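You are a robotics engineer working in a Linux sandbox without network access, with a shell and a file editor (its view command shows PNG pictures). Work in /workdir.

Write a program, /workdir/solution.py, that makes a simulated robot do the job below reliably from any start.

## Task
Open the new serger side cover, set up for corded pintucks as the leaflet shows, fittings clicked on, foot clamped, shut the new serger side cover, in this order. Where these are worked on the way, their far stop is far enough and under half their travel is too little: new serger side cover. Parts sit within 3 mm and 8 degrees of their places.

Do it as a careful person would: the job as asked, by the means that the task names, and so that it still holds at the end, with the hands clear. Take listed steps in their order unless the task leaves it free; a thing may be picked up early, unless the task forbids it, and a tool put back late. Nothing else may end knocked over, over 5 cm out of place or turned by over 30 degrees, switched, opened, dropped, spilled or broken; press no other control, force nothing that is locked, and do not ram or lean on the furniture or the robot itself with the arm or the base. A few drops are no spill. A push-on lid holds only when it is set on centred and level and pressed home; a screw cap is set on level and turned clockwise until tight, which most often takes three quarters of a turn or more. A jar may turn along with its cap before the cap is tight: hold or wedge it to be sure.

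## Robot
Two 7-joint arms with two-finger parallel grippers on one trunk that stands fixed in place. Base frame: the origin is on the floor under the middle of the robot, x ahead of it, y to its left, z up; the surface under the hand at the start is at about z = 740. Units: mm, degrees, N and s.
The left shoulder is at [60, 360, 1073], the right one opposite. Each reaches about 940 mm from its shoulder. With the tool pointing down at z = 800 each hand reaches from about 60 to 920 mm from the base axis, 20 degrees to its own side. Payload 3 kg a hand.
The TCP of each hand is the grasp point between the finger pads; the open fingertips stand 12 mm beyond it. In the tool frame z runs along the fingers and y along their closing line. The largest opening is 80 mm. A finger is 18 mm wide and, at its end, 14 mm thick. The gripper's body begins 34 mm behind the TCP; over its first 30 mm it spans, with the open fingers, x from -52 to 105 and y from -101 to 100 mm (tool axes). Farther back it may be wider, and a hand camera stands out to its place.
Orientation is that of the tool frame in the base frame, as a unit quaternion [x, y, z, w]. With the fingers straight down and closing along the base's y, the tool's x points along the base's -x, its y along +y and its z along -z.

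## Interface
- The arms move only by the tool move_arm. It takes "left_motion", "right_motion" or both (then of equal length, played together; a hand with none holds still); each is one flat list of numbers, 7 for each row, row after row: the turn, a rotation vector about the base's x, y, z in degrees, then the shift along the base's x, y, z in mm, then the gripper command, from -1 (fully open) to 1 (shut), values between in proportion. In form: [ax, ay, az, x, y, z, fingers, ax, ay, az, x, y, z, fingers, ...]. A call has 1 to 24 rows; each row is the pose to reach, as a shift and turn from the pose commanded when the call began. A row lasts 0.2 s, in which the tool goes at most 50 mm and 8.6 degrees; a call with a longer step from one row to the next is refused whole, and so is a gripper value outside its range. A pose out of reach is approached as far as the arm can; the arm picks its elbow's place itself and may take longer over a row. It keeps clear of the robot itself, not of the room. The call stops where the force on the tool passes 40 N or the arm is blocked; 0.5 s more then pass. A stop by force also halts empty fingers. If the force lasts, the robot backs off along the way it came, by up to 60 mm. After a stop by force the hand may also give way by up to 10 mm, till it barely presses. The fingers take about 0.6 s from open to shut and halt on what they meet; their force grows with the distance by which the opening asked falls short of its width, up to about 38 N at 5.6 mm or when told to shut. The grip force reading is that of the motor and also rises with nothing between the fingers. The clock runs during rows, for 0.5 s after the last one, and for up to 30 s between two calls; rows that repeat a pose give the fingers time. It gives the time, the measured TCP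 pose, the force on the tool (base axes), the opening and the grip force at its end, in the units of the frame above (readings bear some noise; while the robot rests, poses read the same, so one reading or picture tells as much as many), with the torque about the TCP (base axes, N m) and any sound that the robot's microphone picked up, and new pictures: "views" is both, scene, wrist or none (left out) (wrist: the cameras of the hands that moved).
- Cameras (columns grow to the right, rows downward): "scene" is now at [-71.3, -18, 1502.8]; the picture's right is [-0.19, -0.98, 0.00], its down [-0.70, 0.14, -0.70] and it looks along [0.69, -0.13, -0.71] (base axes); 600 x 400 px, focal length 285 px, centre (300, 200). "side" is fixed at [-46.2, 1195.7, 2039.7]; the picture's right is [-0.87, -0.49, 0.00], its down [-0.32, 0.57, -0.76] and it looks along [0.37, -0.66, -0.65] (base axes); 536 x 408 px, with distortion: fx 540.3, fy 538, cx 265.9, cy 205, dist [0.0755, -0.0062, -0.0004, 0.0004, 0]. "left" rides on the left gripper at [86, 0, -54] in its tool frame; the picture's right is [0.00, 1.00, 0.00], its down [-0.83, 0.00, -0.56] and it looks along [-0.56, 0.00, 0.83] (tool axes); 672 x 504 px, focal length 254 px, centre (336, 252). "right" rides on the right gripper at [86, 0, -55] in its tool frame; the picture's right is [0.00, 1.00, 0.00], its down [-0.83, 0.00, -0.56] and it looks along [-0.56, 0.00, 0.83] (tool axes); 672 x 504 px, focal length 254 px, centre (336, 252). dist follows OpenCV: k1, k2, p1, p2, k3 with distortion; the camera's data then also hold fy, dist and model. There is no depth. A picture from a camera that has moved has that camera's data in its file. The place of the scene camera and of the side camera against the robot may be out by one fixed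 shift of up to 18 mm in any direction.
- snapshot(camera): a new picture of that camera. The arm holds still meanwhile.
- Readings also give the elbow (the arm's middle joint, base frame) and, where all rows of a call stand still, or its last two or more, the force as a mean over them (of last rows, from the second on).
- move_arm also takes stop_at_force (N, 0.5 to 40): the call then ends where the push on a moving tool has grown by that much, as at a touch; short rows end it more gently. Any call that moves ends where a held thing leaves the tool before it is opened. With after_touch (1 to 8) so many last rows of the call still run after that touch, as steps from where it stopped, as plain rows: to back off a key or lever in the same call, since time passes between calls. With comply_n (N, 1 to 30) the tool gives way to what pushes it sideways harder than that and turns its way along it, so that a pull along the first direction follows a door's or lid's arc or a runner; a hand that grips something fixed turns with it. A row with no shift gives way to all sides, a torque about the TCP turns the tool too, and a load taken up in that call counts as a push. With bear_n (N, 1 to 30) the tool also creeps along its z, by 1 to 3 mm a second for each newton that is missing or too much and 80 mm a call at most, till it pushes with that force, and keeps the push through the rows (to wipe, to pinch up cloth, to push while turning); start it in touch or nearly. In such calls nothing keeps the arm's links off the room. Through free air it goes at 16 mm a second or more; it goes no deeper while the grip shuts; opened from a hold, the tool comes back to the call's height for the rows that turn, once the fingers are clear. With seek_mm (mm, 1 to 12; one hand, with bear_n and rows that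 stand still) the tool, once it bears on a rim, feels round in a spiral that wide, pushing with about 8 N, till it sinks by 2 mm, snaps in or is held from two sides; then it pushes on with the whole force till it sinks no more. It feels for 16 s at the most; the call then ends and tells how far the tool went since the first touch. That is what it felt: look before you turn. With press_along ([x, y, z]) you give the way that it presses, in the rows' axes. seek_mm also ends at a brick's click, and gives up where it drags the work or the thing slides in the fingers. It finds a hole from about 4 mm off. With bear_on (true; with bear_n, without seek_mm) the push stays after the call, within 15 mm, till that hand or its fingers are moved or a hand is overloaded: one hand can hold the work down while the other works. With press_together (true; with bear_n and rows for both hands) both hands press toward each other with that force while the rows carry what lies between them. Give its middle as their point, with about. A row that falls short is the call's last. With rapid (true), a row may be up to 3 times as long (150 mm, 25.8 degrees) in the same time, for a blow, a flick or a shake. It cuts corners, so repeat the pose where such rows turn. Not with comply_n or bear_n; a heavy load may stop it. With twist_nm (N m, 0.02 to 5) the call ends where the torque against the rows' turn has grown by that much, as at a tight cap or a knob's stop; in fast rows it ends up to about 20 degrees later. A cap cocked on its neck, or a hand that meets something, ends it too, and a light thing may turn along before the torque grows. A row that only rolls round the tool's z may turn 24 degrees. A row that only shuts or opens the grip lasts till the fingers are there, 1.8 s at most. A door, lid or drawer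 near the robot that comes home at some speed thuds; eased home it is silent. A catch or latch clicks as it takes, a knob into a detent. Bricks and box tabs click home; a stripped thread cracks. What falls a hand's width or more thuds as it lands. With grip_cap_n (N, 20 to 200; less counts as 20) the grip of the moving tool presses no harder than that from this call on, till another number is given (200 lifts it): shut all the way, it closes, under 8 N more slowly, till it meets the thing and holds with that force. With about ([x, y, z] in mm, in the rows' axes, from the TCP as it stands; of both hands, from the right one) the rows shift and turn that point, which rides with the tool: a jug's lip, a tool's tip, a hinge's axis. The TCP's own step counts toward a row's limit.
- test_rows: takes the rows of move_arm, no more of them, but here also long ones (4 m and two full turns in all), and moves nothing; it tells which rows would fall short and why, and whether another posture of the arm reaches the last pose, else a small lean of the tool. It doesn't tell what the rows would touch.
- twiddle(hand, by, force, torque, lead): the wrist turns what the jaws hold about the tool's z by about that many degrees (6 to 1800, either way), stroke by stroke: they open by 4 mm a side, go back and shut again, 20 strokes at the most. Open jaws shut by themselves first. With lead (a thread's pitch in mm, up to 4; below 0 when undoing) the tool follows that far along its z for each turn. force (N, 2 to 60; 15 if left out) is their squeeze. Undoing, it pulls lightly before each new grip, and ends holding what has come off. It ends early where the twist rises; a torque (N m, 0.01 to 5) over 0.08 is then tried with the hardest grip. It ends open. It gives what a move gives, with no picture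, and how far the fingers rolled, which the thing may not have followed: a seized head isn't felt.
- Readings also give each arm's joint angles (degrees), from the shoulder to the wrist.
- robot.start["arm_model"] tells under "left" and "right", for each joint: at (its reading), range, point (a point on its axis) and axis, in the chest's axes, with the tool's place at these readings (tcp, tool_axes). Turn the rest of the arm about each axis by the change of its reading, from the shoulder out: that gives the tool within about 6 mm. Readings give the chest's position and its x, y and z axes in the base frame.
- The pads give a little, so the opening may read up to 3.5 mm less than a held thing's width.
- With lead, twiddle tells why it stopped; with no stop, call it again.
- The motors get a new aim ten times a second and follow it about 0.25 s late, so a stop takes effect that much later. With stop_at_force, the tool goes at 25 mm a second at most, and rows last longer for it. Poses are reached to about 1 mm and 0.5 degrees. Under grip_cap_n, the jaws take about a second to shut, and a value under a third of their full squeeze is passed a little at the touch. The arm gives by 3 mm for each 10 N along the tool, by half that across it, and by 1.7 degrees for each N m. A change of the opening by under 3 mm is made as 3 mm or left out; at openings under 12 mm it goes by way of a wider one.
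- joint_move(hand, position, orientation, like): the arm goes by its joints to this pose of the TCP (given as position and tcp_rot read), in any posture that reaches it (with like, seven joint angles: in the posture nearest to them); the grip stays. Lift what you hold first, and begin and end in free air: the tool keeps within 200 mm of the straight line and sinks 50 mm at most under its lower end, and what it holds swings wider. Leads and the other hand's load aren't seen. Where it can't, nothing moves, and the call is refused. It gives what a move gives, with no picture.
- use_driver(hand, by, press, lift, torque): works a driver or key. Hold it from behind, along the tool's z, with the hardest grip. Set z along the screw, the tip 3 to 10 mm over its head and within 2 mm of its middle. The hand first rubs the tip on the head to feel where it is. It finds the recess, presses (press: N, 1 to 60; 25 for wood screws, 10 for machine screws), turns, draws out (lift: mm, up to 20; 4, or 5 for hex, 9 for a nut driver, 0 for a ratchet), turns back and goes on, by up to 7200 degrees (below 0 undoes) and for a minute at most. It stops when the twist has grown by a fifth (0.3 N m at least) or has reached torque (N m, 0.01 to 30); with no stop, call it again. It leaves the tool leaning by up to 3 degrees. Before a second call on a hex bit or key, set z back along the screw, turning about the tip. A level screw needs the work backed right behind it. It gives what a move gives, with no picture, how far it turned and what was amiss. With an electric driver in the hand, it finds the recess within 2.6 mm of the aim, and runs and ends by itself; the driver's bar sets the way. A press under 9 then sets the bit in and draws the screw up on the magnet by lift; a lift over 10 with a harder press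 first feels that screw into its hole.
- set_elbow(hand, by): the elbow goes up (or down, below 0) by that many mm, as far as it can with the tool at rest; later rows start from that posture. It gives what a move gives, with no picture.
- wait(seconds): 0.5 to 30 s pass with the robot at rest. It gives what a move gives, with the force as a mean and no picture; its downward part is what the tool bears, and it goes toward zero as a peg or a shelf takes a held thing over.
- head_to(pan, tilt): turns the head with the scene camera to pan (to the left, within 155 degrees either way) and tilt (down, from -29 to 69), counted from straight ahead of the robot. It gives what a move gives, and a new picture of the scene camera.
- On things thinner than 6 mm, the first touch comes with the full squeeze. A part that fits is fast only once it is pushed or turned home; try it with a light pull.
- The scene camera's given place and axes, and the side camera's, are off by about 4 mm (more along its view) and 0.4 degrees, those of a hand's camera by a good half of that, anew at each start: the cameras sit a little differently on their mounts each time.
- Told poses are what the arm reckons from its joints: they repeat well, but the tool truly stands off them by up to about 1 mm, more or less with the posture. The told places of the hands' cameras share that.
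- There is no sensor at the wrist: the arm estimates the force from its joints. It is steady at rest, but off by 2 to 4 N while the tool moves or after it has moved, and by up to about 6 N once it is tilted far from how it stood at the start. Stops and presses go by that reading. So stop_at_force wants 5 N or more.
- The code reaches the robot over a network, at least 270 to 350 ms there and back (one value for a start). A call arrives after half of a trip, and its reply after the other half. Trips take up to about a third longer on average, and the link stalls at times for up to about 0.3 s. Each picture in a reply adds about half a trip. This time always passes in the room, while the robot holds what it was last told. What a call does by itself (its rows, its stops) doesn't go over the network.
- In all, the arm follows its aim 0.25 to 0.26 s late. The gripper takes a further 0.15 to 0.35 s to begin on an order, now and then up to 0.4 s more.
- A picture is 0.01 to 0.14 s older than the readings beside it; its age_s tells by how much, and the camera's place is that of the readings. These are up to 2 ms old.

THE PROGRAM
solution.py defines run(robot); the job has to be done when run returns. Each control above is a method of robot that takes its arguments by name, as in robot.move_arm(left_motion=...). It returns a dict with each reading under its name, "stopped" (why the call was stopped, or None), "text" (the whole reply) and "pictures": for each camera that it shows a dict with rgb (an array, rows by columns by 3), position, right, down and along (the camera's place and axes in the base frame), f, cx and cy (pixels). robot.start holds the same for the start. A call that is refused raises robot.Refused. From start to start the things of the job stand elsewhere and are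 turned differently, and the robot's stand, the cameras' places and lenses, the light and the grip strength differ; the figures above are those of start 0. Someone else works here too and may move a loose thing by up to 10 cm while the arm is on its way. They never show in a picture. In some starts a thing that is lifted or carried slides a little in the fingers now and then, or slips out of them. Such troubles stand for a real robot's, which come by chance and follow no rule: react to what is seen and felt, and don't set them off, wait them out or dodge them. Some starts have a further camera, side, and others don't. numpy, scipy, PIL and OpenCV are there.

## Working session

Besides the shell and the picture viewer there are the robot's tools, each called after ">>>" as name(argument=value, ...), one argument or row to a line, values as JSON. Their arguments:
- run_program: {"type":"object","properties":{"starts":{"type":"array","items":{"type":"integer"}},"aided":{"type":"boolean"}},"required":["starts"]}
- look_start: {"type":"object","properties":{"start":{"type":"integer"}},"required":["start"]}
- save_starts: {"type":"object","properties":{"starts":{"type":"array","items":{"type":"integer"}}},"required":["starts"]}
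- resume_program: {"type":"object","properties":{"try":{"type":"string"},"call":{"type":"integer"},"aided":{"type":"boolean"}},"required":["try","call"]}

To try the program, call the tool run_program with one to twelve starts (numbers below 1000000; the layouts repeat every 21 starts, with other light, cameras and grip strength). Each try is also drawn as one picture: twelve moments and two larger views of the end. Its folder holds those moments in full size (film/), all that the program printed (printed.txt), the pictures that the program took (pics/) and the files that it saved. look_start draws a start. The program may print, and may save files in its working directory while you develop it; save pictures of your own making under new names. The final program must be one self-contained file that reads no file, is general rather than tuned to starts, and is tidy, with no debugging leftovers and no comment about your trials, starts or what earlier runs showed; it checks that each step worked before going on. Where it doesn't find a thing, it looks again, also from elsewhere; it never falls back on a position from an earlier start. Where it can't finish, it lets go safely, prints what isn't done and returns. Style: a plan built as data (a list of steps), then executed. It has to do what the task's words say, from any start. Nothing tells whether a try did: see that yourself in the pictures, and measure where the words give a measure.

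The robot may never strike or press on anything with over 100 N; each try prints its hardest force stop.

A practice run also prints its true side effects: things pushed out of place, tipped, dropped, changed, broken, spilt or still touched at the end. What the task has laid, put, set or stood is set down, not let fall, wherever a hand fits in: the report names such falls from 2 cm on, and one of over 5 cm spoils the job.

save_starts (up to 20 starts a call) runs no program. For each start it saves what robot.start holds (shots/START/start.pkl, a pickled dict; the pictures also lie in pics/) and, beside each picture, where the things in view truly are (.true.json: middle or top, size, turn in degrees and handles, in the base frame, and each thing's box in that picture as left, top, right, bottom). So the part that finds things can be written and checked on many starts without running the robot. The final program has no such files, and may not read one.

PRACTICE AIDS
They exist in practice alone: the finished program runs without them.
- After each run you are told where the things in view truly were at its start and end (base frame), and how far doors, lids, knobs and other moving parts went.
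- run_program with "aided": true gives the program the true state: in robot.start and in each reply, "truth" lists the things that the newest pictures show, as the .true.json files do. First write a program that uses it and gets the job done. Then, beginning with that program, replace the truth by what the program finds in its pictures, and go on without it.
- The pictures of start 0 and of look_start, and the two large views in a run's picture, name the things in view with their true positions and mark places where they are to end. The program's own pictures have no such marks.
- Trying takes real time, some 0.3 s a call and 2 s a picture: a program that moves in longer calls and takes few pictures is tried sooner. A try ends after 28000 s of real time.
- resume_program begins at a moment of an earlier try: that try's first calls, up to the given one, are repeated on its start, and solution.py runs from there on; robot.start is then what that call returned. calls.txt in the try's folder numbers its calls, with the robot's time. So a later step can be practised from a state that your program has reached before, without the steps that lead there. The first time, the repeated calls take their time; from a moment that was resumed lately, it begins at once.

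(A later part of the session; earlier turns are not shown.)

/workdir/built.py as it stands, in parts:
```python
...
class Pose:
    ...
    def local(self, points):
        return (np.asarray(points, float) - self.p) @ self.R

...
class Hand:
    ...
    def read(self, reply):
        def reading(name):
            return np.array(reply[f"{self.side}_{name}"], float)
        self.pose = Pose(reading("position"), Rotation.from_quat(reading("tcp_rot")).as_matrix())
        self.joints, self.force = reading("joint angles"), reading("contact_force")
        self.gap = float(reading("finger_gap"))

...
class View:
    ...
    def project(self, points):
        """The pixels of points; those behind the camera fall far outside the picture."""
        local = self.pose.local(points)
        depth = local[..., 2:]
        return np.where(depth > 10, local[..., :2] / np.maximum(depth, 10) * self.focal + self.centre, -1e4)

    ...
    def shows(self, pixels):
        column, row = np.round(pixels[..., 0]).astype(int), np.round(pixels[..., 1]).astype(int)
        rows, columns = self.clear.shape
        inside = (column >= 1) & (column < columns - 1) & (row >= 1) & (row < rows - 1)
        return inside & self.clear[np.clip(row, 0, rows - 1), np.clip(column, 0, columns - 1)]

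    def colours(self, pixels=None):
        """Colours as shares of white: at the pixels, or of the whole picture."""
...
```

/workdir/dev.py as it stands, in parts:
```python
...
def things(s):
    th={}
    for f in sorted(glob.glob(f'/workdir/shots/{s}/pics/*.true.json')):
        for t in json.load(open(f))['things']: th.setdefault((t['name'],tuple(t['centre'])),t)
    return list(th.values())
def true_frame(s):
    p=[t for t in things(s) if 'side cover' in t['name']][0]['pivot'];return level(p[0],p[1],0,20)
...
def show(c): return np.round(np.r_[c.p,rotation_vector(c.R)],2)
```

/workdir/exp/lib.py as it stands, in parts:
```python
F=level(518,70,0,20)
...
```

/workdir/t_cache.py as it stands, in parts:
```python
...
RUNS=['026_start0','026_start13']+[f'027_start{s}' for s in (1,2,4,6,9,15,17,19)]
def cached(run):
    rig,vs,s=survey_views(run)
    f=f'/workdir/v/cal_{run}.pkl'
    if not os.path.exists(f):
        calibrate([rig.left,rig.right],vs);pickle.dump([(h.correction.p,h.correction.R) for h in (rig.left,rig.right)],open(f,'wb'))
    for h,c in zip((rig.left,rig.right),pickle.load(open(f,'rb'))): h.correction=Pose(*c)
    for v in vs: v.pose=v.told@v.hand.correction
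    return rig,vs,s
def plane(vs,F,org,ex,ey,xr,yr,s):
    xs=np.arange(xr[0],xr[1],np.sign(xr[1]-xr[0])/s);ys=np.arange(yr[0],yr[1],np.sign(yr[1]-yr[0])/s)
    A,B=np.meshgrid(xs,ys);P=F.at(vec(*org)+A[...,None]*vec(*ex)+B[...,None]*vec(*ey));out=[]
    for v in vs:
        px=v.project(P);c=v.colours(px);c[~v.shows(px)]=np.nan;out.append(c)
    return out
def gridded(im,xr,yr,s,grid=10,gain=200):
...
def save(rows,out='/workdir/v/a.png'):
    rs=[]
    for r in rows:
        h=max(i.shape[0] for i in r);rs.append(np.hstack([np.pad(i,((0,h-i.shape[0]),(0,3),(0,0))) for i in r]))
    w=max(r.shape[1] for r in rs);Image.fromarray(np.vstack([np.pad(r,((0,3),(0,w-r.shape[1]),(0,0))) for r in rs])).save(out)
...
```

```bash
cd /workdir && cat exp/lib.py; for i in 5 6 7 8 9 10 11 12; do echo "#### e$i"; cat exp/e$i.py; done
```

```text
F=level(518,70,0,20)
def placed(R,point,tip=(0,0,0)): return Pose(np.asarray(point,float)-R@np.asarray(tip,float),R)
def mp(u,v,z,az,tilt,tip=(0,0,0)): return placed(pointing(az+20,tilt),F.at((u,v,z)),tip)
U,V=F.R[:,0],F.R[:,1]
def r1(x): return np.round(x,1).tolist()
def tr(rig,*names):
    T=rig.reply.get('truth') or []
    T=T if isinstance(T,list) else T['things']
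    return [(t['name'][-10:],r1(F.local(t['centre'])),t.get('now',t.get('yaw')),t.get('tilt')) for t in T if any(n in t['name'] for n in names)]
def info(h,tag,*names):
    r=h.rig.reply
    extra=[l for l in r['text'].splitlines() if l.split(':')[0] not in KNOWN and not l.startswith(('left_','right_','left j','right j'))]
    print(tag,'t',r['time'],r1(F.local(h.pose.p)),'F',r1(h.force@F.R),'gap',h.gap,extra,tr(h.rig,*names) if names else '')
KNOWN=('time','chest position','chest axes','head pan, tilt')
def travel(h,S,goal,then=(),**k):
    hubs=[F.at((-230,150,0)),F.at((-230,-100,0))] if h.side=='left' else [F.at((-200,-450,0)),F.at((-250,-300,0))]
    found=h.plan(list(S.values())+[(h.rig.left if h.side=='right' else h.rig.right).bulk()],goal,hubs,then)
    if not found: raise Trouble('no way')
    pred=h.chain.follow(h.sweep(h.aim,found[0],20,6),h.joints)[-1]
    h.must_go(*found[0],settle=1,**k)
    print('  way',len(found[0]),'q',r1(h.joints),'dq',np.round(h.joints-pred),'off',r1(h.pose.p-goal.p))
def look(h,eye,target,down,**k):
    a=unit(F.at(target)-F.at(eye));d=F.R@np.asarray(down,float);d=unit(d-a*(d@a))
    cam=Pose(F.at(eye),np.array([np.cross(d,a),d,a]).T)
    p=cam@HAND_CAMERA.inverse()
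    return Pose(p.p,Rotation.from_matrix(p.R).as_matrix())
#### e5


def run(robot):
    rig=Rig(robot);L=rig.left;R=rig.right
    S=serger_solids(F,0)
    LOW=(9,0,12)
    foot=level(593,250,760,-81)
    g=placed(pointing(9,30),foot.at((0,-8,-2.5)),LOW)
    L.opening=34
    travel(L,S,g.shifted(60*Z),views='wrist');info(L,'over foot','foot')
    L.go(g,step=10,stop_at_force=8,settle=2,views='wrist');info(L,'at foot','foot')
    L.grip(0,views='wrist');info(L,'grip','foot')
    L.go(g.shifted(40*Z),step=10,settle=2,views='wrist');info(L,'lift','foot')
    p=mp(-60-8,-70.3,854,0,30,LOW)
    travel(L,S,p.shifted(20*Z-15*U),views='wrist');info(L,'over plate','foot')
    L.go(p.shifted(5*Z),step=10)
    L.go(p.shifted(-3*Z),step=1,stop_at_force=6,views='wrist');info(L,'down','foot')
    L.grip(28,views='wrist');info(L,'open','foot')
    L.go(L.aim.shifted(20*Z-15*U),step=10,settle=2,views='wrist');info(L,'up','foot')
    guide=level(605,200,756,-81)
    g=placed(pointing(-81,0),guide.at((3,0,3)),(0,0,12))
    L.opening=26
    travel(L,S,g.shifted(50*Z),views='wrist');info(L,'over guide','guide')
    L.go(g,step=10,stop_at_force=8,settle=2,views='wrist');info(L,'at guide','guide')
    L.grip(0,views='wrist');info(L,'grip','guide')
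    L.go(g.shifted(40*Z),step=10,settle=2,views='wrist');info(L,'lift','guide')
    p=mp(-10,260,743,-110,0,(0,0,12))
    travel(L,S,p.shifted(30*Z));L.go(p.shifted(5*Z),step=10)
    L.go(p.shifted(-3*Z),step=1,stop_at_force=6,views='wrist');info(L,'down','guide')
    L.grip(26);L.go(L.aim.shifted(50*Z),settle=2,views='wrist');info(L,'up','guide')
    # cover
    def tab(a,out=0):
        cover=F@Pose(HINGE,turn(X,-a))
        return placed(pointing(109.9,-(80-a/5)),cover.at((-29.5,5.5+out,83)),(7,0,8))
    L.opening=56
    travel(L,S,tab(0,50),views='wrist');info(L,'before tab','cover')
    L.go(tab(0),step=5,stop_at_force=8,settle=2,views='wrist');info(L,'at tab','cover')
    L.grip(0);info(L,'grip')
    for a0 in (0,10,20,30,40,50):
        ok=L.play([tab(a) for a in np.arange(a0+2,min(a0+10,58)+1,2)]+[tab(min(a0+10,58))],stop_at_force=25,views='both');info(L,f'pull {a0+10}','cover')
        if not ok:break
    L.grip(56);L.go(L.aim.backed(40),settle=2,views='both');info(L,'off','cover')
    S=serger_solids(F,55)
    travel(L,S,mp(-100,-70,900,0,35),views='wrist');info(L,'see foot','foot')
#### e6


def run(robot):
    rig=Rig(robot);L=rig.left;R=rig.right
    S=serger_solids(F,55)
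    LOW=(9,0,12)
    # right camera watches
    travel(R,S,look(R,(-130,-230,1020),(-40,-70,860),(0,0,1)),views='wrist')
    def toe(u,z=0): return mp(u-16,-70.3,854.8+z,0,48,LOW)
    L.opening=30
    travel(L,S,toe(-60.8,20).shifted(-15*U))
    L.go(toe(-60.8,4),step=8)
    L.go(toe(-60.8,-4),step=1,stop_at_force=6);info(L,'touch','foot')
    z=F.local(L.pose.at(LOW))[2]-854+0.3;print('z',z)
    L.go(toe(-60.8,z),settle=1)
    L.grip(0,views='wrist');info(L,'grip','foot')
    for u in (-50,-42,-36,-33,-31,-29,-27,-25):
        ok=L.go(toe(u,z),step=1,stop_at_force=20,settle=2);info(L,f'push {u}')
        rig.call('snapshot',camera='right');print(tr(rig,'tuck foot'))
        if not ok:break
    print(rig.reply['text'])
#### e7


def run(robot):
    rig=Rig(robot);L=rig.left;R=rig.right
    S=serger_solids(F,55)
    LOW=(9,0,12)
    L.opening=0
    L.go(L.aim.shifted(-4*U),step=1,settle=2)
    L.grip(28);L.go(L.aim.shifted(-25*U+15*Z),step=8,settle=1,views='wrist');info(L,'off','tuck foot')
    rig.call('snapshot',camera='right');print(tr(rig,'tuck foot'))
    R.go(R.aim.shifted(-150*V+50*Z))
    L.opening=0
    def knob(a,up=0):
        k=Pose(LEVER_PIVOT,turn(Y,-a)).at((-23,0,0))
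        return mp(k[0]-10,33.5,k[2]+8+up,89.9,-78,(-9,0,12)).shifted(3.7*V)
    travel(L,S,knob(0,12).shifted(30*V),views='wrist');info(L,'before','lever','tuck foot')
    L.go(knob(0,6),step=6,stop_at_force=8,views='wrist');info(L,'over','lever','tuck foot')
    travel(R,S,look(R,(-200,-130,930),(-30,-70,860),(0,0,1)),views='wrist')
    for a in (0,10,20,30,40,50,60):
        ok=L.go(knob(a),step=1.5,stop_at_force=25,settle=1,views='wrist');info(L,f'lever {a}','lever')
        rig.call('snapshot',camera='right');print(tr(rig,'tuck foot','presser bar'))
        if not ok:break
    L.go(L.aim.shifted(5*Z),L.aim.shifted(8*Z+40*V),step=8,views='wrist');info(L,'off','lever')
    rig.call('snapshot',camera='right');print(tr(rig,'tuck foot','presser bar'))
#### e8


def run(robot):
    rig=Rig(robot);L=rig.left;R=rig.right
    S=serger_solids(F,55)
    LOW=(9,0,12)
    R.go(R.aim.shifted(-250*V+80*Z-50*U))
    def toe(u,z=0): return mp(u-16,-70.3,856.3+z,0,48,LOW)
    L.opening=30
    travel(L,S,toe(-28.8,15).shifted(-25*U))
    L.go(toe(-28.8,3),toe(-28.8),step=5,stop_at_force=6);info(L,'at','tuck foot')
    L.grip(0,views='wrist');info(L,'grip','tuck foot')
    for u in (-30,-31,-32,-33):
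        ok=L.go(toe(u),step=1,stop_at_force=9,settle=2,views='wrist');info(L,f'pull {u}','tuck foot')
        if not ok:break
    L.go(toe(-28.8),step=1,settle=2)
    L.grip(28);L.go(L.aim.shifted(-25*U+15*Z),step=8,settle=1,views='wrist');info(L,'off','tuck foot')
    guide=level(420,315,740,-90)
    g=placed(pointing(0,28),guide.at((3.5,0,6)),LOW)
    L.opening=26
    travel(L,S,g.shifted(40*Z),views='wrist');info(L,'over','guide')
    L.go(g,step=6,stop_at_force=8,settle=2,views='wrist');info(L,'at guide','guide')
    L.grip(0,views='wrist');info(L,'grip','guide')
    L.go(g.shifted(40*Z),step=10,settle=2,views='wrist');info(L,'lift','guide')
    p=mp(-73.5,-72.5-3.5,849+6,0,28,LOW)
    travel(L,S,p.shifted(25*Z),views='wrist');info(L,'over pocket','guide')
    L.go(p.shifted(9*Z),step=5,settle=1,views='wrist');info(L,'near','guide')
    for z in (5,3,1,-1,-3,-5):
        ok=L.go(p.shifted(z*Z),step=1,stop_at_force=25,settle=1,views='wrist');info(L,f'down {z}','guide')
        if not ok:break
#### e9


def run(robot):
    rig=Rig(robot);L=rig.left;R=rig.right
    S=serger_solids(F,55)
    LOW=(9,0,12)
    L.grip(22,views='wrist');info(L,'open','guide')
    L.go(L.aim.shifted(25*Z),step=8,settle=1,views='wrist');info(L,'up','guide')
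    travel(L,S,mp(-95,-72,900,0,12),views='wrist');info(L,'look','guide')
    L.opening=0
    p=mp(-73.5,-76,865,0,30,LOW)
    travel(L,S,p.shifted(20*Z),views='wrist')
    L.go(p.shifted(-8*Z),step=1,stop_at_force=6,views='wrist');info(L,'touch','guide')
    print(F.local(L.pose.at(LOW)))
    for k in range(6):
        ok=L.go(L.aim.shifted(-2*Z),step=1,stop_at_force=30,settle=1,views='wrist');info(L,f'down {k}','guide')
        if not ok or L.force[2]>28:break
    L.go(L.aim.shifted(25*Z),step=8,settle=1,views='wrist');info(L,'up','guide')
    travel(L,S,mp(-95,-72,900,0,12),views='wrist');info(L,'look','guide')
#### e10


def run(robot):
    rig=Rig(robot);L=rig.left;R=rig.right
    S=serger_solids(F,55)
    R.go(R.aim.shifted(-250*V+80*Z-50*U))
    L.opening=80
    for p in (mp(-100,-30,905,-35,12),mp(-105,-60,885,0,10),mp(-110,-60,910,0,10),mp(-120,-60,900,0,-3),mp(-130,-100,900,15,0)):
        try: travel(L,S,p,views='wrist')
        except Trouble as e: print(e)
#### e11


def run(robot):
    rig=Rig(robot);L=rig.left;R=rig.right
    S=serger_solids(F,55)
    LOW=(9,0,12)
    guide=level(420,315,740,-90)
    g=placed(pointing(0,28),guide.at((4,-2.5,6.3)),LOW)
    L.opening=22
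    L.go(g.shifted(15*Z),step=8)
    L.go(g,step=6,stop_at_force=8,settle=2,views='wrist');info(L,'at guide','guide')
    L.grip(0,views='wrist');info(L,'grip','guide')
    L.go(g.shifted(40*Z),step=10,settle=2,views='wrist');info(L,'lift','guide')
    p=mp(-74-2.5,-70.5,849+6.5,0,28,LOW)
    travel(L,S,p.shifted(25*Z),views='wrist');info(L,'over pocket','guide')
    L.go(p.shifted(9*Z),step=5,settle=1,views='wrist');info(L,'near','guide')
    for z in (5,3,1,-1,-3,-5,-7,-9):
        ok=L.go(p.shifted(z*Z),step=1,stop_at_force=25,settle=1,views='wrist');info(L,f'down {z}','guide')
        if not ok or L.force[2]>25:break
    L.grip(22,views='wrist');info(L,'open','guide')
    L.go(L.aim.shifted(25*Z),step=8,settle=1,views='wrist');info(L,'up','guide')
#### e12


def run(robot):
    rig=Rig(robot);L=rig.left;R=rig.right
    S=serger_solids(F,55)
    LOW=(9,0,12)
    guide=level(420,315,740,-90)
    g=placed(pointing(0,28),guide.at((4,-2.5,6.3)),LOW)
    L.opening=14
    L.go(g.shifted(15*Z),step=8,settle=3)
    L.go(g.shifted(2*Z),step=6,settle=1)
    L.go(g.shifted(-5*Z),step=0.7,stop_at_force=5,views='wrist');info(L,'touch','guide')
    z=L.pose.at(LOW)[2]-740;print('corner',z)
    g=placed(pointing(0,28),guide.at((4,-2.5,z+0.3)),LOW)
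    L.go(g,settle=2)
    L.grip(0,views='wrist');info(L,'grip','guide')
    L.go(g.shifted(40*Z),step=10,settle=2,views='wrist');info(L,'lift','guide')
    p=mp(-74.2-2.5,-70.7,849+z,0,28,LOW)
    travel(L,S,p.shifted(25*Z),views='wrist');info(L,'over pocket','guide')
    L.go(p.shifted(9*Z),step=5,settle=1,views='wrist');info(L,'near','guide')
    for dz in (5,3,1,-1,-3,-5,-7,-9):
        ok=L.go(p.shifted(dz*Z),step=1,stop_at_force=25,settle=1,views='wrist');info(L,f'down {dz}','guide')
        if not ok or L.force[2]>12:break
    L.grip(16,views='wrist');info(L,'open','guide')
    L.go(L.aim.shifted(25*Z),step=8,settle=1,views='wrist');info(L,'up','guide')
```

```bash
cd /workdir && for i in 13 14 15 16 17 18 19; do echo "#### e$i"; cat exp/e$i.py; done; cat t_place.py t_bar.py
```

```text
#### e13


def run(robot):
    rig=Rig(robot);L=rig.left;R=rig.right
    S=serger_solids(F,55)
    LOW=(9,0,12)
    L.opening=16
    L.grip(0)
    p=mp(-74.2,-70.7,864.5,0,28,LOW)
    L.go(p.shifted(4*Z),step=5,settle=1)
    L.go(p.shifted(-4*Z),step=1,stop_at_force=5,views='wrist');info(L,'touch','guide')
    print(F.local(L.pose.at(LOW)))
    for k in range(8):
        ok=L.go(L.aim.shifted(-2*Z),step=1,settle=1,views='wrist');info(L,f'down {k}','guide')
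        if not ok or rig.sounds:break
    L.go(p.shifted(25*Z),step=8,settle=1,views='wrist');info(L,'up','guide')
    def tab(a,out=0):
        cover=F@Pose(HINGE,turn(X,-a))
        return placed(pointing(109.9,-(80-a/5)),cover.at((-29.5,5.5+out,83)),(7,0,8))
    L.opening=56
    travel(L,S,tab(55).backed(40),views='wrist');info(L,'before tab','side cover')
    L.go(tab(55),step=5,stop_at_force=8,settle=2,views='wrist');info(L,'at tab','side cover')
    L.grip(0);info(L,'grip')
    for a0,a1 in ((55,30),(30,10),(10,4),(4,2),(2,0),(0,-2),(-2,-4),(-4,-6)):
        ok=L.play([tab(a) for a in np.linspace(a0,a1,int(abs(a1-a0)/2)+2)[1:]]+[tab(a1)],stop_at_force=25,views='both');info(L,f'push {a1}','side cover')
        if not ok or len(rig.sounds)>1:break
    L.grip(56);L.go(L.aim.backed(40),settle=2,views='both');info(L,'off','side cover')
#### e14


def press(h,tag,p,names,n=10,lim=38):
    for k in range(n):
        before=len(h.rig.sounds)
        ok=h.go(h.aim.shifted(-2.5*Z),step=1.3,settle=1);info(h,f' {tag} push {k}')
        if not ok or len(h.rig.sounds)>before or h.force[2]>lim:break
def move(R,S,name,xy,h,open_,t,a1,pin,zseat,a2,hover,lim=38,r=25):
    g=Pose((*xy,740+h),pointing(a1,t))
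    R.opening=open_
    travel(R,S,g.shifted(60*Z),views='wrist')
    R.go(g,step=10,stop_at_force=8,settle=2);R.grip(0,views='wrist');info(R,'grip '+name)
    R.go(g.shifted(130*Z),step=20,settle=1)
    p=Pose(F.at((*pin,zseat+h)),pointing(a2,t))
    R.load=carried(np.array([(0,0,-h+r,r),(0,0,-h/2,r)]),Pose((0,0,0),g.R.T))
    travel(R,S,p.shifted(hover*Z),views='wrist');info(R,'over '+name);R.load=NO_LOAD
    R.go(p.shifted(-4*Z),step=4,stop_at_force=6,views='wrist');info(R,'touch '+name)
    print('base z',R.pose.p[2]-h)
    press(R,name,p,(),lim=lim)
    print('base z',R.pose.p[2]-h)
    R.go(R.pose,settle=1)
    R.grip(open_);R.go(p.shifted(hover*Z),step=15,settle=1,views='wrist');info(R,'up '+name,name)
def run(robot):
    rig=Rig(robot);L=rig.left;R=rig.right
    S=serger_solids(F,55)
    L.opening=0
    travel(L,S,mp(-60,250,1150,-20,0))
    S['c']=Post((663,-399,740),112,28,15)
    move(R,S,'holder',(587,-406),37,40,20,0,CONE_PINS[2],950,125,70)
    S.pop('c')
    move(R,S,'serger cone',(663,-399),93,50,20,0,CONE_PINS[2],953,125,70,20)
#### e15


def press(h,tag,p,names,n=14,lim=38):
    for k in range(n):
        before=len(h.rig.sounds)
        ok=h.go(h.aim.shifted(-2.5*Z),step=1.3,settle=1);info(h,f' {tag} push {k}')
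        if not ok or len(h.rig.sounds)>before or h.force[2]>lim:break
def move(R,S,name,xy,h,open_,t,a1,pin,zseat,a2,hover,lim=38,r=25):
    g=Pose((*xy,740+h),pointing(a1,t))
    R.opening=open_
    travel(R,S,g.shifted(60*Z),views='wrist')
    R.go(g,step=10,stop_at_force=8,settle=2);R.grip(0,views='wrist');info(R,'grip '+name)
    R.go(g.shifted(130*Z),step=20,settle=1)
    p=Pose(F.at((*pin,zseat+h)),pointing(a2,t))
    R.load=carried(np.array([(0,0,-h+r,r),(0,0,-h/2,r)]),Pose((0,0,0),g.R.T))
    travel(R,S,p.shifted(hover*Z),views='wrist');info(R,'over '+name);R.load=NO_LOAD
    R.go(p.shifted(-4*Z),step=4,stop_at_force=6,views='wrist');info(R,'touch '+name)
    print('base z',R.pose.p[2]-h)
    press(R,name,p,(),lim=lim)
    print('base z',R.pose.p[2]-h)
    R.go(R.pose,settle=1)
    R.grip(open_);R.go(p.shifted(hover*Z),step=15,settle=1,views='wrist');info(R,'up '+name,name)
def run(robot):
    rig=Rig(robot);L=rig.left;R=rig.right
    L.opening=0;R.opening=50
    S=serger_solids(F,55)
    S['c']=Post(F.at((*CONE_PINS[2],952)),112,28,15)
    S['bar']=Block(level(830,-279,0,3),(-130,-15,740),(130,15,930))
    S['c1']=Post((760,-444,740),112,28,15);S['c2']=Post((675,-543,740),112,28,15)
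    for eye,t in (((60,-480,1020),(150,-421,900)),((130,-560,990),(150,-421,880)),((-20,-440,940),(136,-421,850))):
        try: travel(R,S,look(R,eye,t,(0,0,1)),views='wrist')
        except Trouble as e: print(e)
    S.pop('pin 3')
    move(R,S,'cord reel',(394,-301),26,52,30,20,REEL_PIN,949,100,70,20,21)
    S['r']=Post(F.at((*REEL_PIN,949)),36,21)
    move(R,S,'reel cap',(512,-310),19,30,30,60,REEL_PIN,985,100,40,38,17)
#### e16


def press(h,tag,p,names,n=14,lim=38):
    for k in range(n):
        before=len(h.rig.sounds)
        ok=h.go(h.aim.shifted(-2.5*Z),step=1.3,settle=1);info(h,f' {tag} push {k}')
        if not ok or len(h.rig.sounds)>before or h.force[2]>lim:break
def move(R,S,name,xy,h,open_,t,a1,pin,zseat,a2,hover,lim=38,r=25):
    g=Pose((*xy,740+h),pointing(a1,t))
    R.opening=open_
    travel(R,S,g.shifted(60*Z),views='wrist')
    R.go(g,step=10,stop_at_force=8,settle=2);R.grip(0,views='wrist');info(R,'grip '+name)
    R.go(g.shifted(130*Z),step=20,settle=1)
    p=Pose(F.at((*pin,zseat+h)),pointing(a2,t))
    R.load=carried(np.array([(0,0,-h+r,r),(0,0,-h/2,r)]),Pose((0,0,0),g.R.T))
    travel(R,S,p.shifted(hover*Z),views='wrist');info(R,'over '+name);R.load=NO_LOAD
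    R.go(p.shifted(-4*Z),step=4,stop_at_force=6,views='wrist');info(R,'touch '+name)
    print('base z',R.pose.p[2]-h)
    press(R,name,p,(),lim=lim)
    print('base z',R.pose.p[2]-h)
    R.go(R.pose,settle=1)
    R.grip(open_);R.go(p.shifted(hover*Z),step=15,settle=1,views='wrist');info(R,'up '+name,name)
def run(robot):
    rig=Rig(robot);L=rig.left;R=rig.right
    L.opening=0;R.opening=50
    S=serger_solids(F,55)
    S['c']=Post(F.at((*CONE_PINS[2],952)),112,28,15)
    S['bar']=Block(level(830,-279,0,3),(-130,-15,740),(130,15,930))
    S['c1']=Post((760,-444,740),112,28,15);S['c2']=Post((675,-543,740),112,28,15)
    R.opening=0;R.load=carried(np.array([(0,0,-8,24)]),Pose((0,0,0),R.aim.R.T))
    p=Pose(F.at((*REEL_PIN,949+26)),pointing(100,30))
    travel(R,S,p.shifted(85*Z),views='wrist');info(R,'over reel');R.load=NO_LOAD
    R.go(p.shifted(-4*Z),step=4,stop_at_force=6,views='wrist');info(R,'touch');print('base',R.pose.p[2]-27)
    press(R,'reel',p,(),lim=25)
    R.go(R.pose,settle=1);R.grip(50);R.go(p.shifted(80*Z),step=15,settle=1,views='wrist');info(R,'up','cord reel')
    S['r']=Post(F.at((*REEL_PIN,949)),36,21)
    move(R,S,'reel cap',(512,-310),19,30,30,60,REEL_PIN,985,100,45,38,9)
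#### e17


def press(h,tag,p,names,n=14,lim=38):
    for k in range(n):
        before=len(h.rig.sounds)
        ok=h.go(h.aim.shifted(-2.5*Z),step=1.3,settle=1);info(h,f' {tag} push {k}')
        if not ok or len(h.rig.sounds)>before or h.force[2]>lim:break
def move(R,S,name,xy,h,open_,t,a1,pin,zseat,a2,hover,lim=38,r=25):
    g=Pose((*xy,740+h),pointing(a1,t))
    R.opening=open_
    travel(R,S,g.shifted(60*Z),views='wrist')
    R.go(g,step=10,stop_at_force=8,settle=2);R.grip(0,views='wrist');info(R,'grip '+name)
    R.go(g.shifted(130*Z),step=20,settle=1)
    p=Pose(F.at((*pin,zseat+h)),pointing(a2,t))
    R.load=carried(np.array([(0,0,-h+r,r),(0,0,-h/2,r)]),Pose((0,0,0),g.R.T))
    travel(R,S,p.shifted(hover*Z),views='wrist');info(R,'over '+name);R.load=NO_LOAD
    R.go(p.shifted(-4*Z),step=4,stop_at_force=6,views='wrist');info(R,'touch '+name)
    print('base z',R.pose.p[2]-h)
    press(R,name,p,(),lim=lim)
    print('base z',R.pose.p[2]-h)
    R.go(R.pose,settle=1)
    R.grip(open_);R.go(p.shifted(hover*Z),step=15,settle=1,views='wrist');info(R,'up '+name,name)
def run(robot):
    rig=Rig(robot);L=rig.left;R=rig.right
    L.opening=0;R.opening=50
    S=serger_solids(F,55)
    S['c']=Post(F.at((*CONE_PINS[2],952)),112,28,15)
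    S['bar']=Block(level(830,-279,0,3),(-130,-15,740),(130,15,930))
    S['c1']=Post((760,-444,740),112,28,15);S['c2']=Post((675,-543,740),112,28,15)
    R.opening=30
    S['r']=Post(F.at((*REEL_PIN,949)),50,21)
    B=level(790.6,-287.5,0,3)
    S['bar']=Block(B,(-90,-8,915),(170,21,930));S['post']=Post(B.at((0,0,740)),65,12);S['base']=Block(B,(-40,-40,740),(40,40,750))
    S['stem']=Post(B.at((0,0,740)),180,3)
    S['c1']=Post((760,-444,740),112,28,15)
    for name,a,b in (('c2',(675,-543),(470,-640)),('c1',(760,-444),(420,-560))):
        S.pop(name);R.opening=55
        g=Pose((*a,833),pointing(0,0));travel(R,S,g.shifted(60*Z));R.go(g,step=15,settle=1);R.grip(0)
        p=Pose((*b,833.5),g.R);R.go(g.shifted(130*Z),p.shifted(130*Z),p.shifted(10*Z),p,step=25,settle=2);R.grip(55);R.go(p.shifted(130*Z))
        S[name]=Post((*b,740),112,28,15)
    R.opening=30
    g=Pose(B.at((0,0,846)),pointing(63,78))
    travel(R,S,g.backed(45),views='wrist');info(R,'before')
    R.go(g,step=8,stop_at_force=8,settle=2,views='wrist');R.grip(0,views='wrist');info(R,'grip','thread bar')
    R.go(g.shifted(75*Z),step=6,settle=1,stop_at_force=15,views='wrist');info(R,'lift','thread bar')
    R.go(R.aim.backed(60),step=15)
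    for k in ('bar','stem'):S.pop(k)
    load=np.vstack([ball_line((-80,5,924),(160,5,924),16,14),ball_line((0,0,754),(0,0,915),4,20)])
    R.load=carried(load,g.inverse()@B)
    p=Pose(F.at((*MAST,1144+96)),pointing(60,78))
    travel(R,S,p.shifted(25*Z),views='wrist');info(R,'over','thread bar');R.load=NO_LOAD
    R.go(p.shifted(5*Z),step=5,settle=1,views='wrist');info(R,'near','thread bar')
    R.go(p.shifted(-110*Z),step=4,stop_at_force=6,views='wrist');info(R,'touch','thread bar');print('depth',p.p[2]-R.pose.p[2])
#### e18


def press(h,tag,p,names,n=14,lim=38):
    for k in range(n):
        before=len(h.rig.sounds)
        ok=h.go(h.aim.shifted(-2.5*Z),step=1.3,settle=1);info(h,f' {tag} push {k}')
        if not ok or len(h.rig.sounds)>before or h.force[2]>lim:break
def move(R,S,name,xy,h,open_,t,a1,pin,zseat,a2,hover,lim=38,r=25):
    g=Pose((*xy,740+h),pointing(a1,t))
    R.opening=open_
    travel(R,S,g.shifted(60*Z),views='wrist')
    R.go(g,step=10,stop_at_force=8,settle=2);R.grip(0,views='wrist');info(R,'grip '+name)
    R.go(g.shifted(130*Z),step=20,settle=1)
    p=Pose(F.at((*pin,zseat+h)),pointing(a2,t))
    R.load=carried(np.array([(0,0,-h+r,r),(0,0,-h/2,r)]),Pose((0,0,0),g.R.T))
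    travel(R,S,p.shifted(hover*Z),views='wrist');info(R,'over '+name);R.load=NO_LOAD
    R.go(p.shifted(-4*Z),step=4,stop_at_force=6,views='wrist');info(R,'touch '+name)
    print('base z',R.pose.p[2]-h)
    press(R,name,p,(),lim=lim)
    print('base z',R.pose.p[2]-h)
    R.go(R.pose,settle=1)
    R.grip(open_);R.go(p.shifted(hover*Z),step=15,settle=1,views='wrist');info(R,'up '+name,name)
def run(robot):
    rig=Rig(robot);L=rig.left;R=rig.right
    L.opening=0;R.opening=50
    S=serger_solids(F,55)
    S['c']=Post(F.at((*CONE_PINS[2],952)),112,28,15)
    S['bar']=Block(level(830,-279,0,3),(-130,-15,740),(130,15,930))
    S['c1']=Post((760,-444,740),112,28,15);S['c2']=Post((675,-543,740),112,28,15)
    R.opening=0
    R.go(R.pose,settle=1);R.grip(30,views='both');info(R,'open','thread bar')
    R.go(R.aim.backed(35),step=10,settle=1,views='both');info(R,'off','thread bar')
    g=lambda az:Pose(F.at((*MAST,1190)),pointing(az,78))
    R.go(g(60).backed(35),g(20).backed(35),g(-20).backed(35),settle=1,views='both');info(R,'before','thread bar')
    R.go(g(-20),step=8,stop_at_force=8,settle=2,views='wrist');R.grip(0,views='wrist');info(R,'grip','thread bar')
    for az in (10,40,70,90):
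        R.go(g(az),step=8,settle=2,stop_at_force=20,views='both');info(R,f'turn {az}','thread bar')
    press(R,'bar',None,(),lim=38)
    R.go(R.pose,settle=1);R.grip(30);R.go(R.aim.backed(45),step=10,settle=1,views='both');info(R,'off','thread bar')
#### e19


SURVEY={"left":[(430,330,1220,-10,8),(380,90,1200,15,22),(620,230,1220,20,-20),(620,440,1200,-60,10),(680,300,1200,-105,-8)],
        "right":[(430,-450,1220,5,8),(380,-190,1200,-5,22),(660,-380,1220,-30,-20),(620,-620,1200,60,10),(700,-500,1200,105,-8)]}
HOME={"left":(400,380,1250,0,0),"right":(400,-450,1250,0,0)}
def P(x,y,z,a,t): return Pose((x,y,z),pointing(a,t))
def run(robot):
    import pickle
    rig=Rig(robot);out=[]
    for h in (rig.left,rig.right): h.go(P(*HOME[h.side]))
    for h in (rig.left,rig.right):
        for s in SURVEY[h.side]:
            ok=h.go(P(*s),settle=2,views='wrist')
            if not ok: print(h.side,s,rig.halt)
            out.append((h.side,h.pose.p,h.pose.R,h.gap,h.joints))
        h.go(P(*HOME[h.side]))
    print(np.round(rig.left.joints),np.round(rig.right.joints))
    pickle.dump(out,open('poses.pkl','wb'))
from dev import *
import sys,time
def ring(r,z,b,n=10): return np.array([((r-b)*np.cos(a),(r-b)*np.sin(a),z,b) for a in np.arange(n)*2*np.pi/n])
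jobs=[]
def solids_at(F,stage,k):
    S=serger_solids(F,55)
    for j in range(3):
        if stage=='holder' and j<k or stage=='cone' and j>k: S[f'h{j}']=Post(F.at((*CONE_PINS[j],DECK)),44,17,12.5)
        if stage=='cone' and j<k or stage in('reel','cap'): S[f'c{j}']=Post(F.at((*CONE_PINS[j],DECK+3)),112,28.5,14.5)
    if stage=='cap': S['reel']=Post(F.at((*REEL_PIN,DECK)),36,21)
    S.pop(f'pin {k}')
    return list(S.values())
def search(rig,F,stage,k,hand,zt,zh,gap,tilts=range(-80,81,10)):
    S=solids_at(F,stage,k);pin=(CONE_PINS+[REEL_PIN])[k]
    own=hand.balls(gap);out=[]
    for tilt in tilts:
        cand=[]
        azs=np.arange(-180,180,5)
        P=[[Pose(F.at((*pin,z)),pointing(az,tilt)) for z in (zh,(zh+zt)/2,zt)] for az in azs]
        c=clearance(S,[[carried(own,p) for p in ps] for ps in P]).min(1)
        best=None
        for i in np.argsort(-c):
            if c[i]<0 or best and c[i]<best[0]: break
            ps=P[i];sh=hand.chain.points[0]
            ok=True
            for p in ps[::2]:
                f=p.p-207*p.R[:,2];d=sh-f;a=d@p.R[:,2]
                if np.hypot(a,np.sqrt(d@d-a*a)-88)>716: ok=False
            if not ok: continue
            pre=Pose(sh+(ps[0].p-sh)*0.75+(0,0,120),ps[0].R)
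            q=hand.chain.follow(hand.sweep(hand.pose,[pre,ps[0]],60,15)+ps,hand.joints)
            if q is None: continue
            cc=min(c[i],clearance(S,[hand.chain.balls(x) for x in q[-3:]]).min())
            if best is None or cc>best[0]: best=(cc,azs[i])
        if best and best[0]>0: out.append(f'{tilt}:({best[1]},{best[0]:.0f})')
    return ' '.join(out)
if __name__=='__main__':
  for s in map(int,sys.argv[1:]):
    rig=Rig(Fake(s));F=true_frame(s);print('== layout',s,F.p)
    for stage,k,zt,zh,gap in [('holder',0,990,1055,36),('holder',1,990,1055,36),('holder',2,990,1055,36),('cone',0,1045,1105,46),('cone',1,1045,1105,46),('cone',2,1045,1105,46),('reel',3,982,1047,52),('cap',3,998,1027,30)]:
        for hand in (rig.right,rig.left):
            if hand is rig.left and k>=2: continue
            print(stage,k,hand.side,search(rig,F,stage,k,hand,zt,zh,gap),flush=True)
from dev import *
import sys
def reach(hand,p):
    f=p.p-207*p.R[:,2];d=hand.chain.points[0]-f;a=d@p.R[:,2]
    return np.hypot(a,np.sqrt(d@d-a*a)-88)
def spans(a):
    a=sorted(a);out=[]
    for x in a:
        if out and x-out[-1][1]<=5: out[-1][1]=x
        else: out.append([x,x])
    return ','.join(f'{p}..{q}' for p,q in out)
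for s in range(21):
    rig=Rig(Fake(s));F=true_frame(s)
    b=[t for t in things(s) if t['name']=='thread bar'][0]
    B=level(*b['centre'][:2],0,b['yaw']+180);B=Pose(B.at((-40,-6.5,0)),B.R)
    S=serger_solids(F,55)
    for j in range(3): S[f'c{j}']=Post(F.at((*CONE_PINS[j],DECK+3)),112,28.5,14.5)
    S['r']=Post(F.at((*REEL_PIN,DECK)),50,21)
    S['base']=Block(B,(-40,-40,740),(40,40,750));S['post']=Post(B.at((0,0,750)),55,12)
    own=[Block(B,(-90,-8,915),(170,21,930))]
    S=list(S.values());h=rig.right;balls=h.balls(30)
    print(s,'arm',round(B.yaw),end=' | ')
    for tilt,z in ((80,850),(60,830),(45,826),(-80,826),(-60,826),(-45,826),(-80,880),(60,880),(45,870)):
        pk=[];pl=[]
        for rel in range(-180,180,5):
            p=Pose(B.at((0,0,z)),pointing(B.yaw+rel,tilt))
            if clearance(own,carried(balls,p))<3: continue
            ps=[p,p.shifted(70*Z),p.backed(40)]
            if max(reach(h,x) for x in ps)<708 and clearance(S,[carried(balls,x) for x in ps]).min()>3: pk.append(rel)
            p=Pose(F.at((*MAST,1144+z-750)),pointing(110+rel,tilt));ps=[p.shifted(15*Z),p.shifted(-40*Z)]
            if max(reach(h,x) for x in ps)<708 and clearance(S,[carried(balls,x) for x in ps]).min()>3: pl.append(rel)
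        both=set(pk)&set(pl)
        if both: print(f'{tilt}/{z}: {spans(both)}',end='  ')
        elif tilt==80: print(f'[pick {spans(pk)} place {spans(pl)}]',end=' ')
    print()
```

```bash
cd /workdir && ls runs shots; ls shots/0 shots/0/pics; python - <<'E'
from dev import *
for t in things(0): print(t)
E
```

```text
runs:
003_start0
004_start0
005_start0
006_start0
007_start0
008_start0
009_start0
010_start0
011_start0
012_start0
013_start0
014_start0
015_start0
016_start0
017_start0
018_start0
019_start0
020_start0
021_start0
022_start0
023_start0
024_start0
025_start0
026_start0
026_start13
027_start1
027_start15
027_start17
027_start19
027_start2
027_start4
027_start6
027_start9

shots:
0
1
10
11
12
13
14
15
16
17
18
19
2
20
3
4
5
6
7
8
9
shots/0:
pics
start.pkl

shots/0/pics:
000_left.json
000_left.png
000_left.true.json
000_right.json
000_right.png
000_right.true.json
000_scene.json
000_scene.png
000_scene.true.json
000_side.json
000_side.png
000_side.true.json
{'name': 'new serger side cover', 'centre': [479.0, 31.0, 809.0], 'handles': [[487.0, 66.0, 841.0]], 'moves': 'turns', 'axis': [-0.94, -0.34, 0.0], 'pivot': [518.0, 70.0, 758.0], 'now': -0.0, 'shut_open': [0.0, 55.0], 'box': [172, 25, 304, 217]}
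{'name': 'corded tuck foot', 'centre': [593.0, 250.0, 764.0], 'size': [19.0, 42.0, 8.0], 'yaw': -81.0, 'tilt': 0, 'foot_top_z': [760.0, 768.0], 'box': [363, 152, 374, 174]}
{'name': 'cone holder', 'centre': [605.0, -250.0, 762.0], 'size': [50.0, 50.0, 44.0], 'yaw': -110.0, 'tilt': 0, 'foot_top_z': [740.0, 784.0], 'box': [112, 153, 129, 163]}
{'name': 'serger cone', 'centre': [760.0, -444.0, 796.0], 'size': [55.0, 55.0, 112.0], 'yaw': -95.0, 'tilt': 0, 'foot_top_z': [740.0, 852.0], 'box': [24, 255, 36, 262]}
{'name': 'cone holder', 'centre': [587.0, -406.0, 762.0], 'size': [50.0, 50.0, 44.0], 'yaw': -95.0, 'tilt': 0, 'foot_top_z': [740.0, 784.0], 'box': [17, 144, 61, 169]}
{'name': 'serger cone', 'centre': [675.0, -543.0, 796.0], 'size': [55.0, 55.0, 112.0], 'yaw': -88.0, 'tilt': 0, 'foot_top_z': [740.0, 852.0], 'box': [0, 187, 22, 215]}
{'name': 'cone holder', 'centre': [547.0, -521.0, 762.0], 'size': [50.0, 50.0, 44.0], 'yaw': -95.0, 'tilt': 0, 'foot_top_z': [740.0, 784.0]}
{'name': 'serger cone', 'centre': [663.0, -399.0, 796.0], 'size': [55.0, 55.0, 112.0], 'yaw': -106.0, 'tilt': 0, 'foot_top_z': [740.0, 852.0], 'box': [13, 182, 64, 210]}
{'name': 'cord reel', 'centre': [394.0, -301.0, 758.0], 'size': [42.0, 42.0, 36.0], 'yaw': -106.0, 'tilt': 0, 'foot_top_z': [740.0, 776.0], 'box': [0, 10, 51, 49]}
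{'name': 'pintuck guide', 'centre': [605.0, 200.0, 763.0], 'size': [30.0, 12.0, 15.0], 'yaw': -81.0, 'tilt': 0, 'foot_top_z': [756.0, 771.0], 'box': [336, 164, 351, 173]}
{'name': 'reel cap', 'centre': [512.0, -310.0, 746.0], 'size': [34.0, 34.0, 12.0], 'yaw': -103.0, 'tilt': 0, 'foot_top_z': [740.0, 752.0], 'box': [61, 105, 83, 126]}
{'name': 'thread bar', 'centre': [830.0, -279.0, 840.0], 'size': [260.0, 27.0, 176.0], 'yaw': -177.0, 'tilt': 1, 'foot_top_z': [750.0, 929.0], 'box': [59, 268, 136, 349]}
{'name': 'new serger stitch length dial', 'centre': [622.0, -233.0, 962.0], 'handles': [[623.0, -237.0, 962.0]], 'moves': 'turns', 'axis': [-0.34, 0.94, 0.0], 'pivot': [618.0, -222.0, 962.0], 'now': 90.0, 'shut_open': [0.0, 180.0]}
{'name': 'new serger hem selector', 'centre': [571.0, -182.0, 964.0], 'handles': [[570.0, -182.0, 964.0]], 'moves': 'slides', 'axis': [0.0, 0.0, 1.0], 'now': -0.0, 'shut_open': [0.0, 14.0], 'box': [40, 182, 58, 193]}
{'name': 'new serger presser foot lever', 'centre': [491.0, 98.0, 912.0], 'handles': [[484.0, 96.0, 911.0]], 'moves': 'turns', 'axis': [0.34, -0.94, 0.0], 'pivot': [506.0, 104.0, 912.0], 'now': 0.0, 'shut_open': [0.0, 50.0], 'box': [259, 101, 276, 130]}
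{'name': 'new serger speed slider', 'centre': [526.0, -50.0, 959.0], 'handles': [[525.0, -50.0, 959.0]], 'moves': 'slides', 'axis': [0.34, -0.94, 0.0], 'now': 0.0, 'shut_open': [0.0, 20.0], 'box': [130, 144, 149, 155]}
```

```bash
cd /workdir && cat mont.py && python - <<'E'
from t_cache import *
rig,vs,s=cached('026_start0')
ims=[cv2.resize(v.raw,(448,336),interpolation=cv2.INTER_AREA) for v in vs]
save([ims[0:4],ims[4:8],ims[8:12]])
print([v.name for v in vs])
E
```

```text
import sys,glob
from PIL import Image, ImageDraw
def mont(files,out,cols=2,scale=1.0,rot=True,box=None):
    ims=[]
    for f in files:
        im=Image.open(f).convert('RGB')
        if rot and ('left' in f or 'right' in f): im=im.rotate(180)
        if box: im=im.crop(box)
        if scale!=1: im=im.resize((int(im.width*scale),int(im.height*scale)),Image.LANCZOS)
        ImageDraw.Draw(im).text((3,3),f.split('/')[-1][:-4],fill=(255,255,0)); ims.append(im)
    w=max(i.width for i in ims);h=max(i.height for i in ims)
    W=Image.new('RGB',(w*cols,h*((len(ims)+cols-1)//cols)))
    for i,im in enumerate(ims): W.paste(im,((i%cols)*w,(i//cols)*h))
    W.save(out)
['000_left', '000_right', '003_left', '005_left', '006_left', '008_left', '009_left', '012_right', '014_right', '015_right', '017_right', '018_right']
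```

View /workdir/v/a.png

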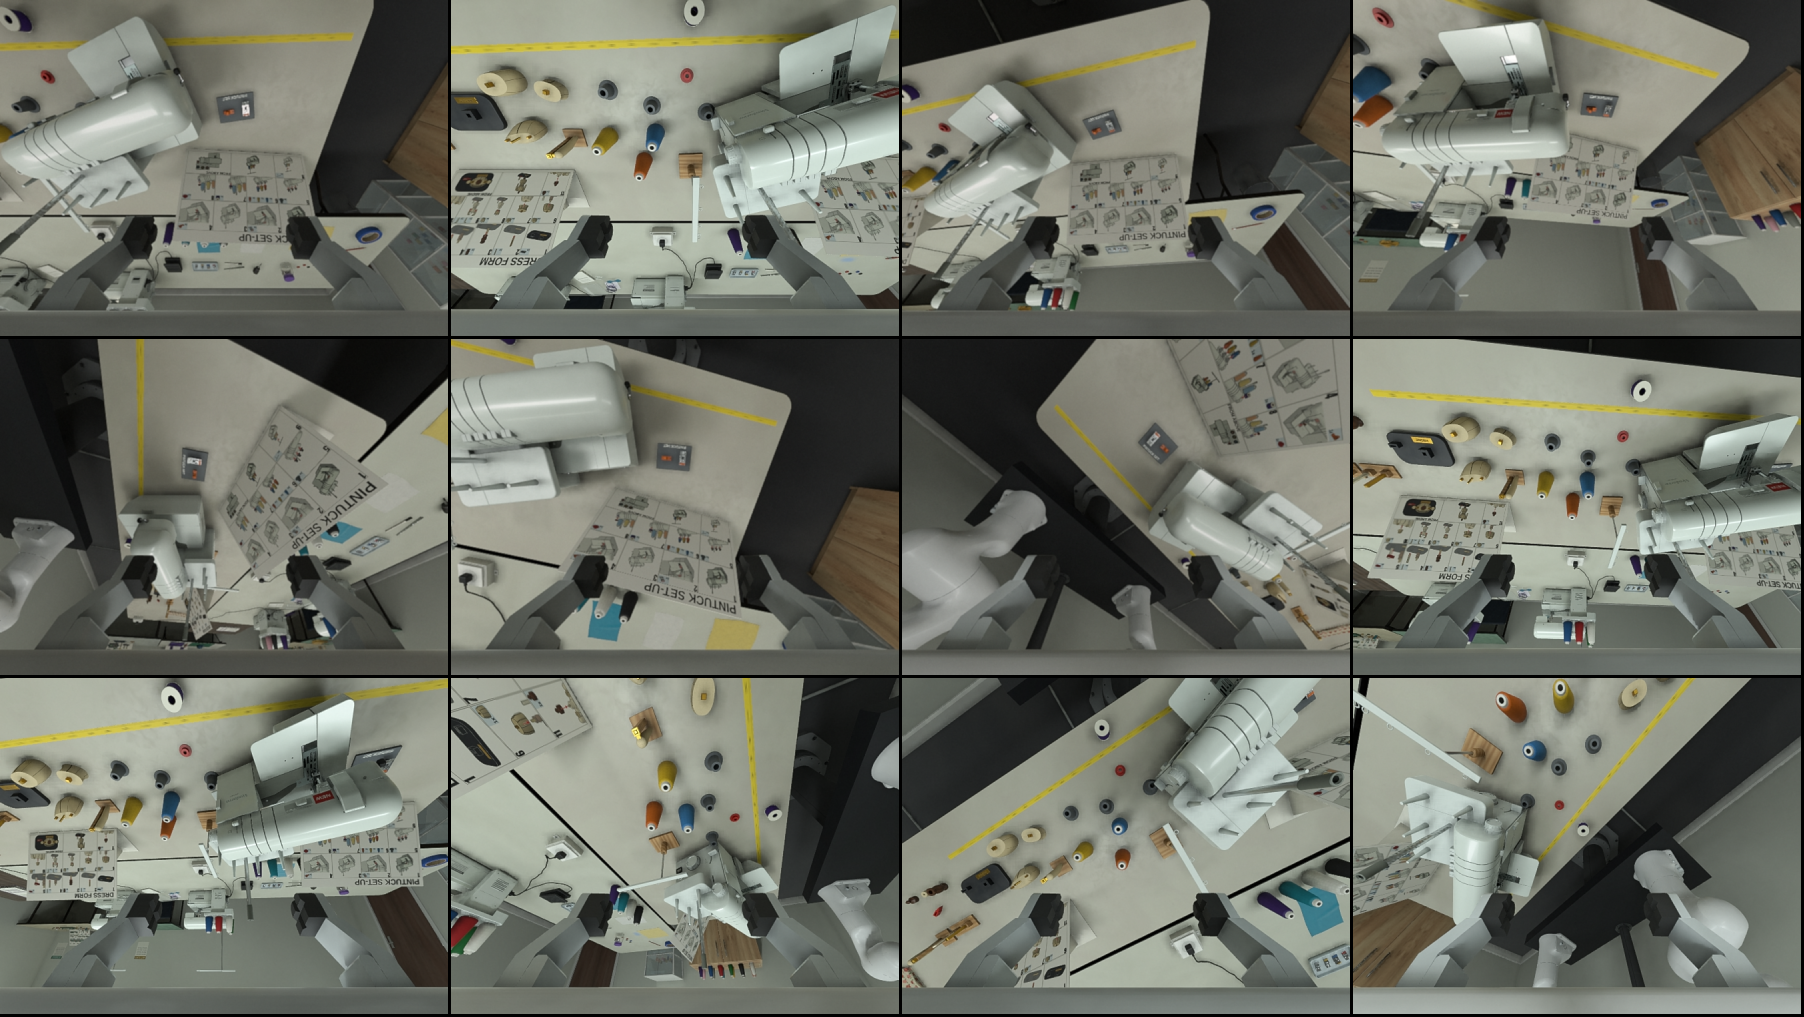

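```bash
cd /workdir && python - <<'E'
import re
s=open('t_cache.py').read()
s=s.replace("px=v.project(P);c=v.colours(px);c[~v.shows(px)]=np.nan;out.append(c)","px=v.project(P);c=v.colours(px).astype(np.float16);c[~v.shows(px)]=np.nan;out.append(c)")
i=s.index("if __name__")
s=s[:i]+'''def med(ims):
    import warnings;warnings.simplefilter('ignore')
    h=ims[0].shape[0];out=[]
    for r in range(0,h,16):
        a=np.stack([i[r:r+16] for i in ims]).astype(np.float32);n=(~np.isnan(a)).sum(0);a=np.sort(a,0)
        out.append(np.take_along_axis(a,np.maximum((n-1)//2,0)[None],0)[0])
    return np.vstack(out)
if __name__=='__main__':
    fr=[];tp=[];bd=[]
    for run in RUNS:
        rig,vs,s=cached(run);F=true_frame(s);print(run,show(rig.left.correction),show(rig.right.correction))
        front=[v for v in vs if F.local(v.pose.p)[0]<-170]
        fr+=plane(front,F,(-34,0,0),(0,1,0),(0,0,1),(40,-320),(1000,840),3)
        tp+=plane(vs,F,(0,0,1016),(0,1,0),(1,0,0),(40,-320),(80,-30),3)[::2]
        bd+=plane(front,F,(0,0,854),(0,1,0),(1,0,0),(40,-320),(-20,-140),3)
    save([[gridded(med(fr),(40,-320),(1000,840),3,gain=260)],[gridded(med(tp),(40,-320),(80,-30),3)],[gridded(med(bd),(40,-320),(-20,-140),3)]])
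'''
open('t_cache.py','w').write(s)
E
time python t_cache.py
```

```text
026_start0 [ 1.02  0.94 -0.27  0.13  0.12 -0.09] [-1.52  0.31 -0.56 -0.06 -0.12  0.14]
026_start13 [-2.86 -1.59  1.56 -0.24  0.13 -0.12] [-0.12  0.44 -1.97 -0.2   0.11 -0.01]
027_start1 [ 2.06 -2.34  2.35  0.11  0.12 -0.33] [ 4.03 -0.42 -1.6  -0.14  0.18 -0.11]
027_start2 [ 2.31 -1.71 -0.62  0.15  0.04  0.26] [ 1.01  0.06  2.02  0.08  0.03 -0.04]
027_start4 [ 0.52  0.23 -3.34  0.07  0.16  0.1 ] [ 2.88  3.03  3.41  0.09  0.   -0.21]
027_start6 [ 0.3  -0.21 -0.47  0.19  0.16  0.05] [-1.13  0.08  1.42 -0.07  0.11  0.25]
027_start9 [ 0.73  0.12 -0.76 -0.38  0.11 -0.2 ] [-0.87 -2.09 -5.63  0.17  0.13 -0.01]
027_start15 [-0.77  0.27  0.57 -0.08  0.12  0.07] [ 1.92 -1.83 -2.6  -0.25 -0.33  0.09]
027_start17 [-0.03  0.22 -3.65  0.09 -0.09  0.11] [-0.26  2.03  2.28 -0.1  -0.02 -0.18]
027_start19 [ 1.87  1.76 -2.   -0.07  0.23 -0.13] [-1.91  1.29 -0.6  -0.1  -0.22  0.08]
real	0m12.444s
user	0m12.016s
sys	0m0.792s
```

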